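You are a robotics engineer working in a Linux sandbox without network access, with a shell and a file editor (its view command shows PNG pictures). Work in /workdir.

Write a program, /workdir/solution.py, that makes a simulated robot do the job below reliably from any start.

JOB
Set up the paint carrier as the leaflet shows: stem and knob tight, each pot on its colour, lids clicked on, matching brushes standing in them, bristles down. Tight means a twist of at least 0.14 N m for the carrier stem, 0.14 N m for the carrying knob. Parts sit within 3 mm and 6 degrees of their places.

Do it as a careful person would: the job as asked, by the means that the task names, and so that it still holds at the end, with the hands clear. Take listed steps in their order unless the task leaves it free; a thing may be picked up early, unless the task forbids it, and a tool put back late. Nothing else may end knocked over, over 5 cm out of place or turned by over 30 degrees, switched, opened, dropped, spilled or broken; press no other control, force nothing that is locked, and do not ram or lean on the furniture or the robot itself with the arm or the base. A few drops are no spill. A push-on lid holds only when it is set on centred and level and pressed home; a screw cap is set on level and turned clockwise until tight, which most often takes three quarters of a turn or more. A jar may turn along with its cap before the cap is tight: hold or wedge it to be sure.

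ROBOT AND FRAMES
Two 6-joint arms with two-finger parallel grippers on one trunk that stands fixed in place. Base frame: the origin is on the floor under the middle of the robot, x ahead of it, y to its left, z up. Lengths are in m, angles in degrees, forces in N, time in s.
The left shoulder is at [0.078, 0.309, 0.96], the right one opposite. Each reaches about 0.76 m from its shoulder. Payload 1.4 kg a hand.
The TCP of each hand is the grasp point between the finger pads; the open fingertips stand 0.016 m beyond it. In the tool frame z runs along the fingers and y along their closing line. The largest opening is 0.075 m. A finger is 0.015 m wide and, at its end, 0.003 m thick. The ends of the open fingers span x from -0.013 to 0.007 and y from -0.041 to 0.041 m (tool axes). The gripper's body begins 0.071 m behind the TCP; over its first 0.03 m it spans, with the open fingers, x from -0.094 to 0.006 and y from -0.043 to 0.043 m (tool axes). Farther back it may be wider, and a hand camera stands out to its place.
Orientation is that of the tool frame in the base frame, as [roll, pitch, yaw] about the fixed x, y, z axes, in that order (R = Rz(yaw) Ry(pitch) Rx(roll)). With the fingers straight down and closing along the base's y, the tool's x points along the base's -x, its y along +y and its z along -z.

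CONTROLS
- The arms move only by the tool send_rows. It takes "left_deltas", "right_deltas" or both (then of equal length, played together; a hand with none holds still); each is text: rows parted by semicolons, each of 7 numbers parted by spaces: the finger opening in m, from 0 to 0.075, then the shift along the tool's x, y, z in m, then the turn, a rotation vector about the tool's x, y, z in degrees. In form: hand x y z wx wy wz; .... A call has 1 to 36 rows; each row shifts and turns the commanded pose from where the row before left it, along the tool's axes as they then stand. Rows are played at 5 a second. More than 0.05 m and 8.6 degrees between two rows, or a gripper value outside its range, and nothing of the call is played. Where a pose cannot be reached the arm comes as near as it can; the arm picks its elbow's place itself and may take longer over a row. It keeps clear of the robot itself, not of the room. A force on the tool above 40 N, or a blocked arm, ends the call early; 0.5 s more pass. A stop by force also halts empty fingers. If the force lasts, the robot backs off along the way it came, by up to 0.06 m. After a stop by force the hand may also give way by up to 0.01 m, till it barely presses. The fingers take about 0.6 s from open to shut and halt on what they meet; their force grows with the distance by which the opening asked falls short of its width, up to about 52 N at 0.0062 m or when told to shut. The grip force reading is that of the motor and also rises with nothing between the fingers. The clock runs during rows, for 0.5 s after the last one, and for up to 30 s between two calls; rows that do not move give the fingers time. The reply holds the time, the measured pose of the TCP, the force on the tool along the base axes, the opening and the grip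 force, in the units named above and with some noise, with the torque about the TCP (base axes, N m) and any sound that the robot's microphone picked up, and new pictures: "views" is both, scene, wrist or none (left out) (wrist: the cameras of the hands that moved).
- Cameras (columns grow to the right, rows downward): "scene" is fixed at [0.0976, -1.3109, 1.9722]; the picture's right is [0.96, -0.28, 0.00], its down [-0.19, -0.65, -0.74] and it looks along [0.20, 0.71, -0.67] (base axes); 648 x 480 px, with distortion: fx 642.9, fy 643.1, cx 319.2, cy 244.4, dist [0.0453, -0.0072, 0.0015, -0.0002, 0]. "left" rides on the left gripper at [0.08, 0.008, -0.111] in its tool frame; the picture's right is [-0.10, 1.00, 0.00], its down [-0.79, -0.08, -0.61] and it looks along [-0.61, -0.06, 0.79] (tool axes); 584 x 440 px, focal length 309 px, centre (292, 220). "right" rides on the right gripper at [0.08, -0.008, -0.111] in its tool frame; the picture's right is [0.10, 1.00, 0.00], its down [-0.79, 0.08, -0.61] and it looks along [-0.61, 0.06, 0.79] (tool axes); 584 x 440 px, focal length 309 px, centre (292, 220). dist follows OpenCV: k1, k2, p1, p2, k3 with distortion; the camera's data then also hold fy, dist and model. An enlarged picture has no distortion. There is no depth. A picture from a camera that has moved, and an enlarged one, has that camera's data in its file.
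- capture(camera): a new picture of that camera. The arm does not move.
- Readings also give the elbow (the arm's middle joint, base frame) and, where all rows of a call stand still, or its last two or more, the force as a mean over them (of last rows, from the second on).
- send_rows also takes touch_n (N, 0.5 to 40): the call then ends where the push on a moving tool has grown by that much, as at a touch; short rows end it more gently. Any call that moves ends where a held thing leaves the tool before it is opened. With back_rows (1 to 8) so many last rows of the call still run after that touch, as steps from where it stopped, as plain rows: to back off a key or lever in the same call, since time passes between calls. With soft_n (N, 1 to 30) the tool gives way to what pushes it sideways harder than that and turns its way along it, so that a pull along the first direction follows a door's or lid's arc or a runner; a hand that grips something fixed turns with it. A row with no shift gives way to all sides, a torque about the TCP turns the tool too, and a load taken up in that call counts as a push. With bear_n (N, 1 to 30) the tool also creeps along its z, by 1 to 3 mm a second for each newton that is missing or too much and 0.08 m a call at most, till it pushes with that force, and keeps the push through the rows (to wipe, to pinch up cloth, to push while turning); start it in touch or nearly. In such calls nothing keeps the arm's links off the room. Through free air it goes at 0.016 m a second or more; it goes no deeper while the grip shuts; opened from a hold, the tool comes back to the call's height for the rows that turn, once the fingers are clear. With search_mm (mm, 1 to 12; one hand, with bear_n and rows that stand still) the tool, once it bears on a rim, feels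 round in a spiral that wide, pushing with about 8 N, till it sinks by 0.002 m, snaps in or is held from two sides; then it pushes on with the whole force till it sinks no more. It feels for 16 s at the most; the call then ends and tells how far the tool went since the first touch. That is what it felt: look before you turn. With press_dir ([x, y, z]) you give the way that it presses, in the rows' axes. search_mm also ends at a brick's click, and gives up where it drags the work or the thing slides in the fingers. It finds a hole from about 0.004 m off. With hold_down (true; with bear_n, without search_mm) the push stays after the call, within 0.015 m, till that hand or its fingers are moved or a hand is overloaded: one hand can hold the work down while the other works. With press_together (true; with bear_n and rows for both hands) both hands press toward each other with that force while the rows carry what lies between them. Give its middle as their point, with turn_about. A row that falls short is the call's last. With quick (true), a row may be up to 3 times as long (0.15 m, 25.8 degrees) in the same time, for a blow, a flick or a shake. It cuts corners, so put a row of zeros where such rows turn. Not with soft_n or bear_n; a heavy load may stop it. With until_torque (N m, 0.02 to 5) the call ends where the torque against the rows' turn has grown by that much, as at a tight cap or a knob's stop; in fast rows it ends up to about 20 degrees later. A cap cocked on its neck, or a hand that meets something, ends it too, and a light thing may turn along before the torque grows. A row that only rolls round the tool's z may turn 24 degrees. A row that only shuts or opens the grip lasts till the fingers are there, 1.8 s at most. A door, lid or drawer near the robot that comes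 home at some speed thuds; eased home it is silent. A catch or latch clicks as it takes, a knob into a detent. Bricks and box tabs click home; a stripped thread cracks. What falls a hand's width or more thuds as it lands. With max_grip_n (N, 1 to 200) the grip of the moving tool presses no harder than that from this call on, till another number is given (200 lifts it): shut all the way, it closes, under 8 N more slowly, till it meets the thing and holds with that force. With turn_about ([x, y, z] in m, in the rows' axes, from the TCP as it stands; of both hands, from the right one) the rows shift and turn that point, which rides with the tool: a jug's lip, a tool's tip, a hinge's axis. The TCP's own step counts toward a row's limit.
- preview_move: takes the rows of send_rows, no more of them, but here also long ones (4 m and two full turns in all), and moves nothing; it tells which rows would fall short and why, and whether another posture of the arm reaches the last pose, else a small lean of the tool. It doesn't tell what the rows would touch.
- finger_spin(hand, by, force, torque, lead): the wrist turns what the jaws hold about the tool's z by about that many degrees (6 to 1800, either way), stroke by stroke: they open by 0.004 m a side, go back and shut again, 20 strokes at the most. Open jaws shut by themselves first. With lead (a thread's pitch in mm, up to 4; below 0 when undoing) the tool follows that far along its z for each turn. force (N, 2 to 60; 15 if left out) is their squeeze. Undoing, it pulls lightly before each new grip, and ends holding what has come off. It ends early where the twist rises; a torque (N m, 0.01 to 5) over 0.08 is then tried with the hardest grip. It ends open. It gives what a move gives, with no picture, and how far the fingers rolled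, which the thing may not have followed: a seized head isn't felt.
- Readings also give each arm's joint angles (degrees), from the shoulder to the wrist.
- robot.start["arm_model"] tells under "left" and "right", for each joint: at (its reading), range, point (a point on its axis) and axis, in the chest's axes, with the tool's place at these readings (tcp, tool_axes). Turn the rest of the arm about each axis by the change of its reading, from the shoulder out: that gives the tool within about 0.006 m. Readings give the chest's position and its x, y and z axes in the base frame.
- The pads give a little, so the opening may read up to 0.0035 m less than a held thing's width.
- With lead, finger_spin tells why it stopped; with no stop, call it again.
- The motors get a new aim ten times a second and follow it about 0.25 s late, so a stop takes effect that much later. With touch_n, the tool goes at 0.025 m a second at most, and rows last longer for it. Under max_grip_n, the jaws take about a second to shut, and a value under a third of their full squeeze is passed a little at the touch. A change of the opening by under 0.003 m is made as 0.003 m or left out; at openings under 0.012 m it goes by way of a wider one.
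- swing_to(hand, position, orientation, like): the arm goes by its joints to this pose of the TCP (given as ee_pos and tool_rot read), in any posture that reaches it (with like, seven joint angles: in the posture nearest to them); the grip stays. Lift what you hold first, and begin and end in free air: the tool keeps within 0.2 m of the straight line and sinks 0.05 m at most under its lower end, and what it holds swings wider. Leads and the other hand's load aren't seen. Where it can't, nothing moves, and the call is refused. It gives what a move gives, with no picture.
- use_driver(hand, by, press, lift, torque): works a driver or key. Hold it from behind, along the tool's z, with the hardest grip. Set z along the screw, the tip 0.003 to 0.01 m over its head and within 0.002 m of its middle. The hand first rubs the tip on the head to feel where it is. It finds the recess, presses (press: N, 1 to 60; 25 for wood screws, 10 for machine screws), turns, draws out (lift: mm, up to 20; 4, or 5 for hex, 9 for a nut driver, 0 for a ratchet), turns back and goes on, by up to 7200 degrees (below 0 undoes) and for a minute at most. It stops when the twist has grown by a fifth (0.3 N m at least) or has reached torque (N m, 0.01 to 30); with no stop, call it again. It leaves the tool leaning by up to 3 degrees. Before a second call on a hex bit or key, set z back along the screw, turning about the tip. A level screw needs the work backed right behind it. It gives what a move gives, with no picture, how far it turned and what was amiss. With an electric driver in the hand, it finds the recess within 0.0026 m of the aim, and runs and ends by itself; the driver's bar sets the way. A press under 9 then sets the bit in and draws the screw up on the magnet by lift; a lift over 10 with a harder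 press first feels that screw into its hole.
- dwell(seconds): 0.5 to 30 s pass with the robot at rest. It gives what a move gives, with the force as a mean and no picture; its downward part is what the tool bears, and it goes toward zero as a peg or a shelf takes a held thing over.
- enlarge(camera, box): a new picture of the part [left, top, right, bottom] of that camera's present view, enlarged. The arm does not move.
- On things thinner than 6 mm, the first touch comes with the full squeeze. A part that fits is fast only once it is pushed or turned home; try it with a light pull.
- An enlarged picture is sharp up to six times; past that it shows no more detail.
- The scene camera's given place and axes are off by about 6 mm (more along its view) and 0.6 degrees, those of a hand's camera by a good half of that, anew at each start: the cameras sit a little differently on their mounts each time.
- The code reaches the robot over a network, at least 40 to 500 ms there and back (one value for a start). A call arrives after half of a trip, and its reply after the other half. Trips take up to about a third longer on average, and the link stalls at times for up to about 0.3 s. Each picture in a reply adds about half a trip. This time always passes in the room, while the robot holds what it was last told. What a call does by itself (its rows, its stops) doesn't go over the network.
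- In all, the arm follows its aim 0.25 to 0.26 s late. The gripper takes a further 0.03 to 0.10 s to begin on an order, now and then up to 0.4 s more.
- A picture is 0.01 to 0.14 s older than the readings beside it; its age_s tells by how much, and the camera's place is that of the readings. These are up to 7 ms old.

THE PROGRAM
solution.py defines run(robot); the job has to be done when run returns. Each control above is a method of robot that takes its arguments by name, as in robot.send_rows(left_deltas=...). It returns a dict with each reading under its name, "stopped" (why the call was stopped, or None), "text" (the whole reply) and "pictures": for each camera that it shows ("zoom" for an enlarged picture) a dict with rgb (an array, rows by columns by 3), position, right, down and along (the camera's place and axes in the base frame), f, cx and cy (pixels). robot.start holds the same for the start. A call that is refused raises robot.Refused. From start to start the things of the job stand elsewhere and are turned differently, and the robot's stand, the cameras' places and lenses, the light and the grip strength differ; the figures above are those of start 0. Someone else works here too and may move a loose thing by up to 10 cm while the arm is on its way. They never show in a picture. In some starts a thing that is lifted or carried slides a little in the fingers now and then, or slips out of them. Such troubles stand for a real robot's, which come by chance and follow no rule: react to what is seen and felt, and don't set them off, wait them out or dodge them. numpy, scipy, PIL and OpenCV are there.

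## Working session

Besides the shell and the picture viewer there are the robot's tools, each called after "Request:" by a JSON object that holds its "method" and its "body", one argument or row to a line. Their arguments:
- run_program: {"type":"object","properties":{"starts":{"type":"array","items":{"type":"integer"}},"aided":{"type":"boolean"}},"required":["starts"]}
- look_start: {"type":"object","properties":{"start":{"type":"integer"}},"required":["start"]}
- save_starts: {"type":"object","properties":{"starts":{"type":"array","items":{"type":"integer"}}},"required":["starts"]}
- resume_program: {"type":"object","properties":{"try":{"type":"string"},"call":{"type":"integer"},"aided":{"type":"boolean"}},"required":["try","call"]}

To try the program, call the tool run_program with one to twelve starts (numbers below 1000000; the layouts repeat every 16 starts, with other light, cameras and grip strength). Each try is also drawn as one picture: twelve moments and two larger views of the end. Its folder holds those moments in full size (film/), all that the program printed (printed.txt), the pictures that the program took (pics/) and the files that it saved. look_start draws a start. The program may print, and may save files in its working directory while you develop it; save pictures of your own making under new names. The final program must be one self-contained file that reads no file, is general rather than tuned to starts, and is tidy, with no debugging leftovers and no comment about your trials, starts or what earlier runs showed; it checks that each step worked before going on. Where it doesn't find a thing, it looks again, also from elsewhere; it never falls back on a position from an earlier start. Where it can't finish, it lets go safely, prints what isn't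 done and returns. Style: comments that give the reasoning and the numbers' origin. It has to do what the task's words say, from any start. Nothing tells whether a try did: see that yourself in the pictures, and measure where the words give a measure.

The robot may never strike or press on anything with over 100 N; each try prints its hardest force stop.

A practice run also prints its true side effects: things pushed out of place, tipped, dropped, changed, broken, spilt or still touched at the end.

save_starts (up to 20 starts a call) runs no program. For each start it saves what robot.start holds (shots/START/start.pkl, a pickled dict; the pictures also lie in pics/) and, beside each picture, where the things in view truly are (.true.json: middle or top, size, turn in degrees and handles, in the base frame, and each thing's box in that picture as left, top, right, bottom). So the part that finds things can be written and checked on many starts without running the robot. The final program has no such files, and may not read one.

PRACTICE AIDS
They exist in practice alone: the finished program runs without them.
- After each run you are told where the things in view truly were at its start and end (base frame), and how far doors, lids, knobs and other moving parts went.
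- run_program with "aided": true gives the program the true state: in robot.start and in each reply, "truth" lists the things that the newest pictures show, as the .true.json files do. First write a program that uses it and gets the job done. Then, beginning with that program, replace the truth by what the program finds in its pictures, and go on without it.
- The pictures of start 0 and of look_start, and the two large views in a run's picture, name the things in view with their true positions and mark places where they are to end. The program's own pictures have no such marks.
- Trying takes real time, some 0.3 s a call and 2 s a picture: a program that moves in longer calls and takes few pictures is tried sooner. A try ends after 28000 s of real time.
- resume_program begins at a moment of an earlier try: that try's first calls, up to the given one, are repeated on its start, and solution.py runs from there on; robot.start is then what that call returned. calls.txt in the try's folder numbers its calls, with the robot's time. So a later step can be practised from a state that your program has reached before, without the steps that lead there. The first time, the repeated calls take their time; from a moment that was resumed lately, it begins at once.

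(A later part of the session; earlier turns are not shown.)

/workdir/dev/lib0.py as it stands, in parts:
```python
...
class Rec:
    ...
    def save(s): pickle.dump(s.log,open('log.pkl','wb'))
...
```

View /workdir/dev/m.png

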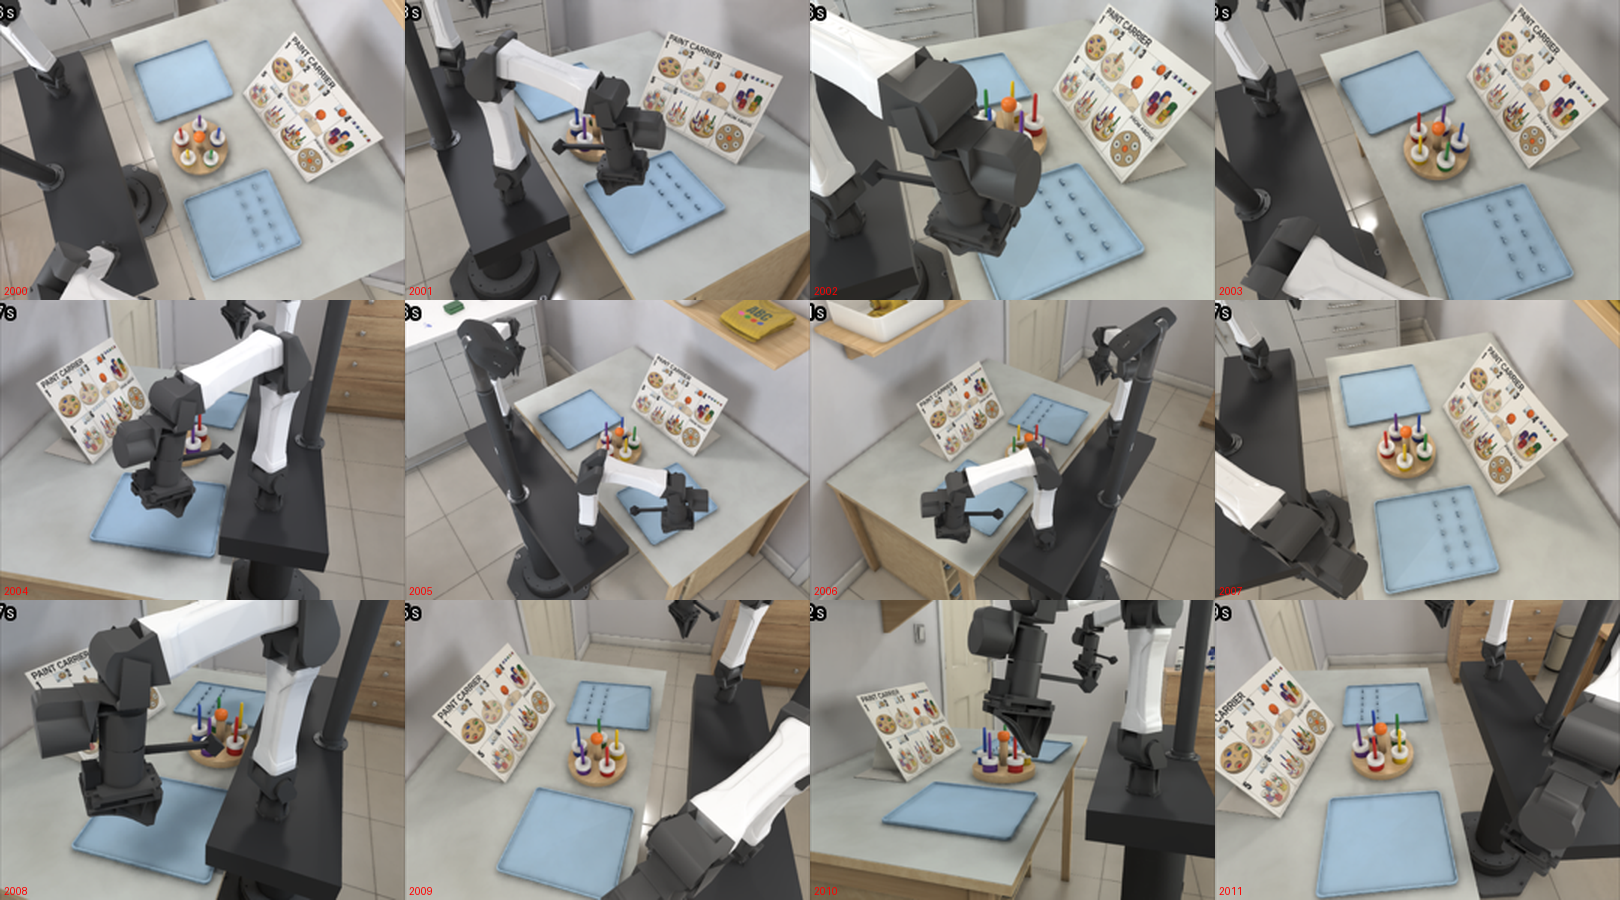

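Request:
{"method": "run_program", "body": {
  "starts": [2012,2013,2014,2015]
}}

```text
start 2012: the program ran to its end; ended at 1684 s after 900 calls; force stops 0; side effects: none; picture: runs/057_start2012/film.png
truly, at the start (base frame, m): carrier base middle [0.513, -0.118, 0.761], turned 18.0 degrees; red pot middle [0.563, 0.273, 0.771], turned -158.0 degrees; red stubby brush middle [0.558, -0.375, 0.756], turned -93.0 degrees; yellow pot middle [0.483, 0.098, 0.771], turned -91.0 degrees; yellow stubby brush middle [0.553, -0.471, 0.756], turned -93.0 degrees; green pot middle [0.559, 0.127, 0.771], turned 38.0 degrees; green stubby brush middle [0.56, -0.327, 0.756], turned -93.0 degrees; blue pot middle [0.485, 0.27, 0.771], turned -91.0 degrees; blue stubby brush middle [0.555, -0.423, 0.756], turned -93.0 degrees; purple pot middle [0.709, 0.206, 0.767], turned 53.0 degrees; purple stubby brush middle [0.55, -0.519, 0.756], turned -93.0 degrees; funnel lid middle [0.38, 0.271, 0.752], turned 89.0 degrees; funnel lid middle [0.379, 0.185, 0.752], turned 89.0 degrees; funnel lid middle [0.378, 0.099, 0.752], turned 89.0 degrees; funnel lid middle [0.399, -0.329, 0.752], turned 87.0 degrees; funnel lid middle [0.425, -0.429, 0.752], turned -166.0 degrees
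truly, at the end (base frame, m): carrier base middle [0.507, -0.103, 0.761], turned 82.0 degrees; red pot middle [0.575, -0.113, 0.779], turned 13.0 degrees; red stubby brush middle [0.575, -0.113, 0.824], turned -27.0 degrees; yellow pot middle [0.537, -0.042, 0.779], turned 100.0 degrees; yellow stubby brush middle [0.537, -0.042, 0.824], turned -28.0 degrees; green pot middle [0.459, -0.056, 0.779], turned -91.0 degrees; green stubby brush middle [0.46, -0.056, 0.824], turned 103.0 degrees; blue pot middle [0.448, -0.135, 0.779], turned -54.0 degrees; blue stubby brush middle [0.448, -0.135, 0.824], turned 103.0 degrees; purple pot middle [0.519, -0.17, 0.779], turned 111.0 degrees; purple stubby brush middle [0.519, -0.171, 0.824], turned 172.0 degrees; funnel lid middle [0.575, -0.113, 0.801], turned -108.0 degrees; funnel lid middle [0.519, -0.17, 0.801], turned -133.0 degrees; funnel lid middle [0.448, -0.135, 0.801], turned -75.0 degrees; funnel lid middle [0.459, -0.056, 0.801], turned -91.0 degrees; funnel lid middle [0.537, -0.042, 0.801], turned 99.0 degrees
The carrier is set up.

start 2013: the program ran to its end; ended at 1535 s after 915 calls; force stops 0; side effects: none; picture: runs/057_start2013/film.png
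truly, at the start (base frame, m): carrier base middle [0.398, -0.038, 0.761], turned -94.0 degrees; red pot middle [0.591, 0.38, 0.767], turned 136.0 degrees; red stubby brush middle [0.462, -0.264, 0.756], turned -87.0 degrees; yellow pot middle [0.375, 0.216, 0.771], turned -89.0 degrees; yellow stubby brush middle [0.466, -0.36, 0.756], turned -87.0 degrees; green pot middle [0.488, 0.304, 0.771], turned 46.0 degrees; green stubby brush middle [0.459, -0.216, 0.756], turned -87.0 degrees; blue pot middle [0.371, 0.388, 0.771], turned -89.0 degrees; blue stubby brush middle [0.464, -0.312, 0.756], turned -87.0 degrees; purple pot middle [0.48, 0.218, 0.771], turned -89.0 degrees; purple stubby brush middle [0.469, -0.408, 0.756], turned -87.0 degrees; funnel lid middle [0.266, 0.385, 0.752], turned 91.0 degrees; funnel lid middle [0.268, 0.299, 0.752], turned 91.0 degrees; funnel lid middle [0.27, 0.213, 0.752], turned 91.0 degrees; funnel lid middle [0.299, -0.234, 0.752], turned 93.0 degrees; funnel lid middle [0.272, -0.315, 0.752], turned -149.0 degrees
truly, at the end (base frame, m): carrier base middle [0.393, -0.034, 0.761], turned 107.0 degrees; red pot middle [0.458, -0.015, 0.779], turned -37.0 degrees; red stubby brush middle [0.459, -0.016, 0.824], turned -3.0 degrees; yellow pot middle [0.395, 0.033, 0.779], turned -13.0 degrees; yellow stubby brush middle [0.395, 0.033, 0.824], turned 66.0 degrees; green pot middle [0.329, -0.012, 0.779], turned -122.0 degrees; green stubby brush middle [0.329, -0.011, 0.824], turned 135.0 degrees; blue pot middle [0.352, -0.088, 0.779], turned 108.0 degrees; blue stubby brush middle [0.352, -0.088, 0.824], turned 136.0 degrees; purple pot middle [0.431, -0.091, 0.779], turned 177.0 degrees; purple stubby brush middle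 [0.43, -0.091, 0.824], turned 138.0 degrees; funnel lid middle [0.395, 0.033, 0.801], turned 53.0 degrees; funnel lid middle [0.458, -0.015, 0.801], turned -136.0 degrees; funnel lid middle [0.329, -0.012, 0.801], turned 12.0 degrees; funnel lid middle [0.431, -0.091, 0.801], turned 41.0 degrees; funnel lid middle [0.352, -0.088, 0.801], turned 107.0 degrees
The carrier is set up.

start 2014: the program ran to its end; ended at 1620 s after 830 calls; force stops 0; side effects: none; picture: runs/057_start2014/film.png
truly, at the start (base frame, m): carrier base middle [0.367, -0.168, 0.761], turned -77.0 degrees; red pot middle [0.482, 0.241, 0.771], turned 39.0 degrees; red stubby brush middle [0.466, -0.407, 0.756], turned -91.0 degrees; yellow pot middle [0.378, 0.045, 0.771], turned -87.0 degrees; yellow stubby brush middle [0.464, -0.503, 0.756], turned -91.0 degrees; green pot middle [0.478, 0.046, 0.771], turned 45.0 degrees; green stubby brush middle [0.466, -0.359, 0.756], turned -91.0 degrees; blue pot middle [0.368, 0.217, 0.771], turned -87.0 degrees; blue stubby brush middle [0.465, -0.455, 0.756], turned -91.0 degrees; purple pot middle [0.616, 0.191, 0.767], turned -95.0 degrees; purple stubby brush middle [0.464, -0.551, 0.756], turned -91.0 degrees; funnel lid middle [0.263, 0.211, 0.752], turned 93.0 degrees; funnel lid middle [0.268, 0.125, 0.752], turned 93.0 degrees; funnel lid middle [0.273, 0.039, 0.752], turned 93.0 degrees; funnel lid middle [0.305, -0.367, 0.752], turned 89.0 degrees; funnel lid middle [0.277, -0.447, 0.752], turned -1.0 degrees
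truly, at the end (base frame, m): carrier base middle [0.367, -0.168, 0.761], turned -77.0 degrees; red pot middle [0.301, -0.184, 0.779], turned 168.0 degrees; red stubby brush middle [0.3, -0.183, 0.824], turned 174.0 degrees; yellow pot middle [0.361, -0.236, 0.779], turned 172.0 degrees; yellow stubby brush middle [0.361, -0.236, 0.824], turned -176.0 degrees; green pot middle [0.43, -0.195, 0.779], turned -120.0 degrees; green stubby brush middle [0.43, -0.196, 0.824], turned -177.0 degrees; blue pot middle [0.411, -0.116, 0.779], turned -157.0 degrees; blue stubby brush middle [0.412, -0.116, 0.824], turned 33.0 degrees; purple pot middle [0.333, -0.11, 0.779], turned -147.0 degrees; purple stubby brush middle [0.333, -0.11, 0.824], turned 43.0 degrees; funnel lid middle [0.333, -0.11, 0.801], turned 90.0 degrees; funnel lid middle [0.43, -0.195, 0.801], turned 44.0 degrees; funnel lid middle [0.361, -0.236, 0.801], turned -20.0 degrees; funnel lid middle [0.301, -0.184, 0.801], turned 132.0 degrees; funnel lid middle [0.411, -0.116, 0.801], turned -17.0 degrees
The carrier is set up.

start 2015: the program ran to its end; ended at 1618 s after 858 calls; force stops 0; side effects: none; picture: runs/057_start2015/film.png
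truly, at the start (base frame, m): carrier base middle [0.426, -0.151, 0.761], turned -88.0 degrees; red pot middle [0.545, 0.226, 0.771], turned -90.0 degrees; red stubby brush middle [0.518, -0.411, 0.756], turned -95.0 degrees; yellow pot middle [0.44, 0.054, 0.771], turned -90.0 degrees; yellow stubby brush middle [0.51, -0.507, 0.756], turned -95.0 degrees; green pot middle [0.712, 0.177, 0.767], turned 43.0 degrees; green stubby brush middle [0.522, -0.363, 0.756], turned -95.0 degrees; blue pot middle [0.44, 0.226, 0.771], turned -90.0 degrees; blue stubby brush middle [0.514, -0.459, 0.756], turned -95.0 degrees; purple pot middle [0.55, 0.102, 0.771], turned 67.0 degrees; purple stubby brush middle [0.506, -0.555, 0.756], turned -95.0 degrees; funnel lid middle [0.335, 0.226, 0.752], turned 90.0 degrees; funnel lid middle [0.335, 0.14, 0.752], turned 90.0 degrees; funnel lid middle [0.335, 0.054, 0.752], turned 90.0 degrees; funnel lid middle [0.361, -0.36, 0.752], turned 85.0 degrees; funnel lid middle [0.354, -0.446, 0.752], turned 85.0 degrees
truly, at the end (base frame, m): carrier base middle [0.423, -0.149, 0.761], turned -148.0 degrees; red pot middle [0.388, -0.091, 0.779], turned -147.0 degrees; red stubby brush middle [0.388, -0.091, 0.824], turned -18.0 degrees; yellow pot middle [0.358, -0.165, 0.779], turned 80.0 degrees; yellow stubby brush middle [0.358, -0.165, 0.824], turned 122.0 degrees; green pot middle [0.418, -0.217, 0.779], turned -76.0 degrees; green stubby brush middle [0.418, -0.217, 0.824], turned 123.0 degrees; blue pot middle [0.486, -0.175, 0.779], turned 118.0 degrees; blue stubby brush middle [0.485, -0.175, 0.824], turned -179.0 degrees; purple pot middle [0.468, -0.097, 0.779], turned -44.0 degrees; purple stubby brush middle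 [0.469, -0.097, 0.824], turned -18.0 degrees; funnel lid middle [0.468, -0.097, 0.801], turned -21.0 degrees; funnel lid middle [0.388, -0.091, 0.801], turned -15.0 degrees; funnel lid middle [0.418, -0.217, 0.801], turned -22.0 degrees; funnel lid middle [0.358, -0.165, 0.801], turned 110.0 degrees; funnel lid middle [0.486, -0.175, 0.801], turned 54.0 degrees
The carrier is set up.
```

```bash
cd /workdir; python - <<'EOF'
import glob
from PIL import Image, ImageDraw
out=Image.new('RGB',(4*400,2*380))
for k in range(4):
    for j,f in enumerate(sorted(glob.glob(f'runs/057_start{2012+k}/pics/*_zoom.png'),key=lambda f:int(f.split('/')[-1].split('_')[0]))[-3::2]):
        t=Image.open(f).convert('RGB'); t.thumbnail((400,380)); ImageDraw.Draw(t).text((4,4),str(2012+k),fill=(255,0,0))
        out.paste(t,(400*k,380*j))
out.save('dev/m.png')
EOF
cmp solution.py runs/057_start2015/solution.py && echo same; grep -n -i "start [0-9]\|trial run\|earlier run\|debug\|TODO" solution.py | head; sed -n 1,9p solution.py
```

```text
same
"""Sets up the paint carrier in the leaflet's order: stem, knob, pots, lids, brushes.

The arms' readings are off by more than the parts' clearances, so everything is steered by the
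hand cameras.  The outline of each part is fitted to the pictures, and one filter learns from
these fits both where the parts are and how each arm errs.  work() then repeats one cycle: choose
the next step from what is believed, do it, and check it by sight, touch or sound.  A step that
does not work out raises a Setback; the hands are freed and the step is planned anew.
"""
```

View /workdir/dev/m.png

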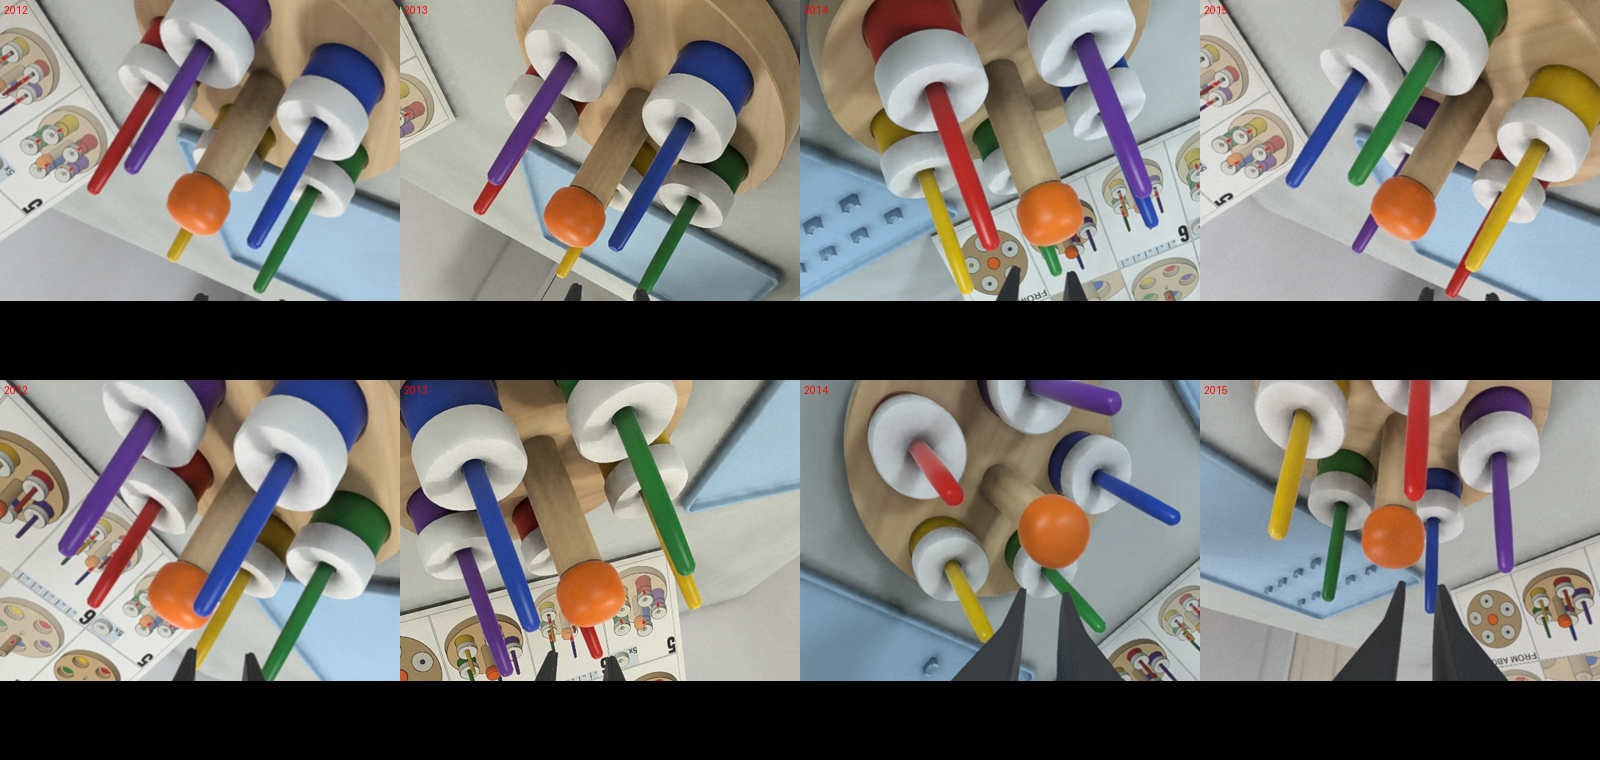

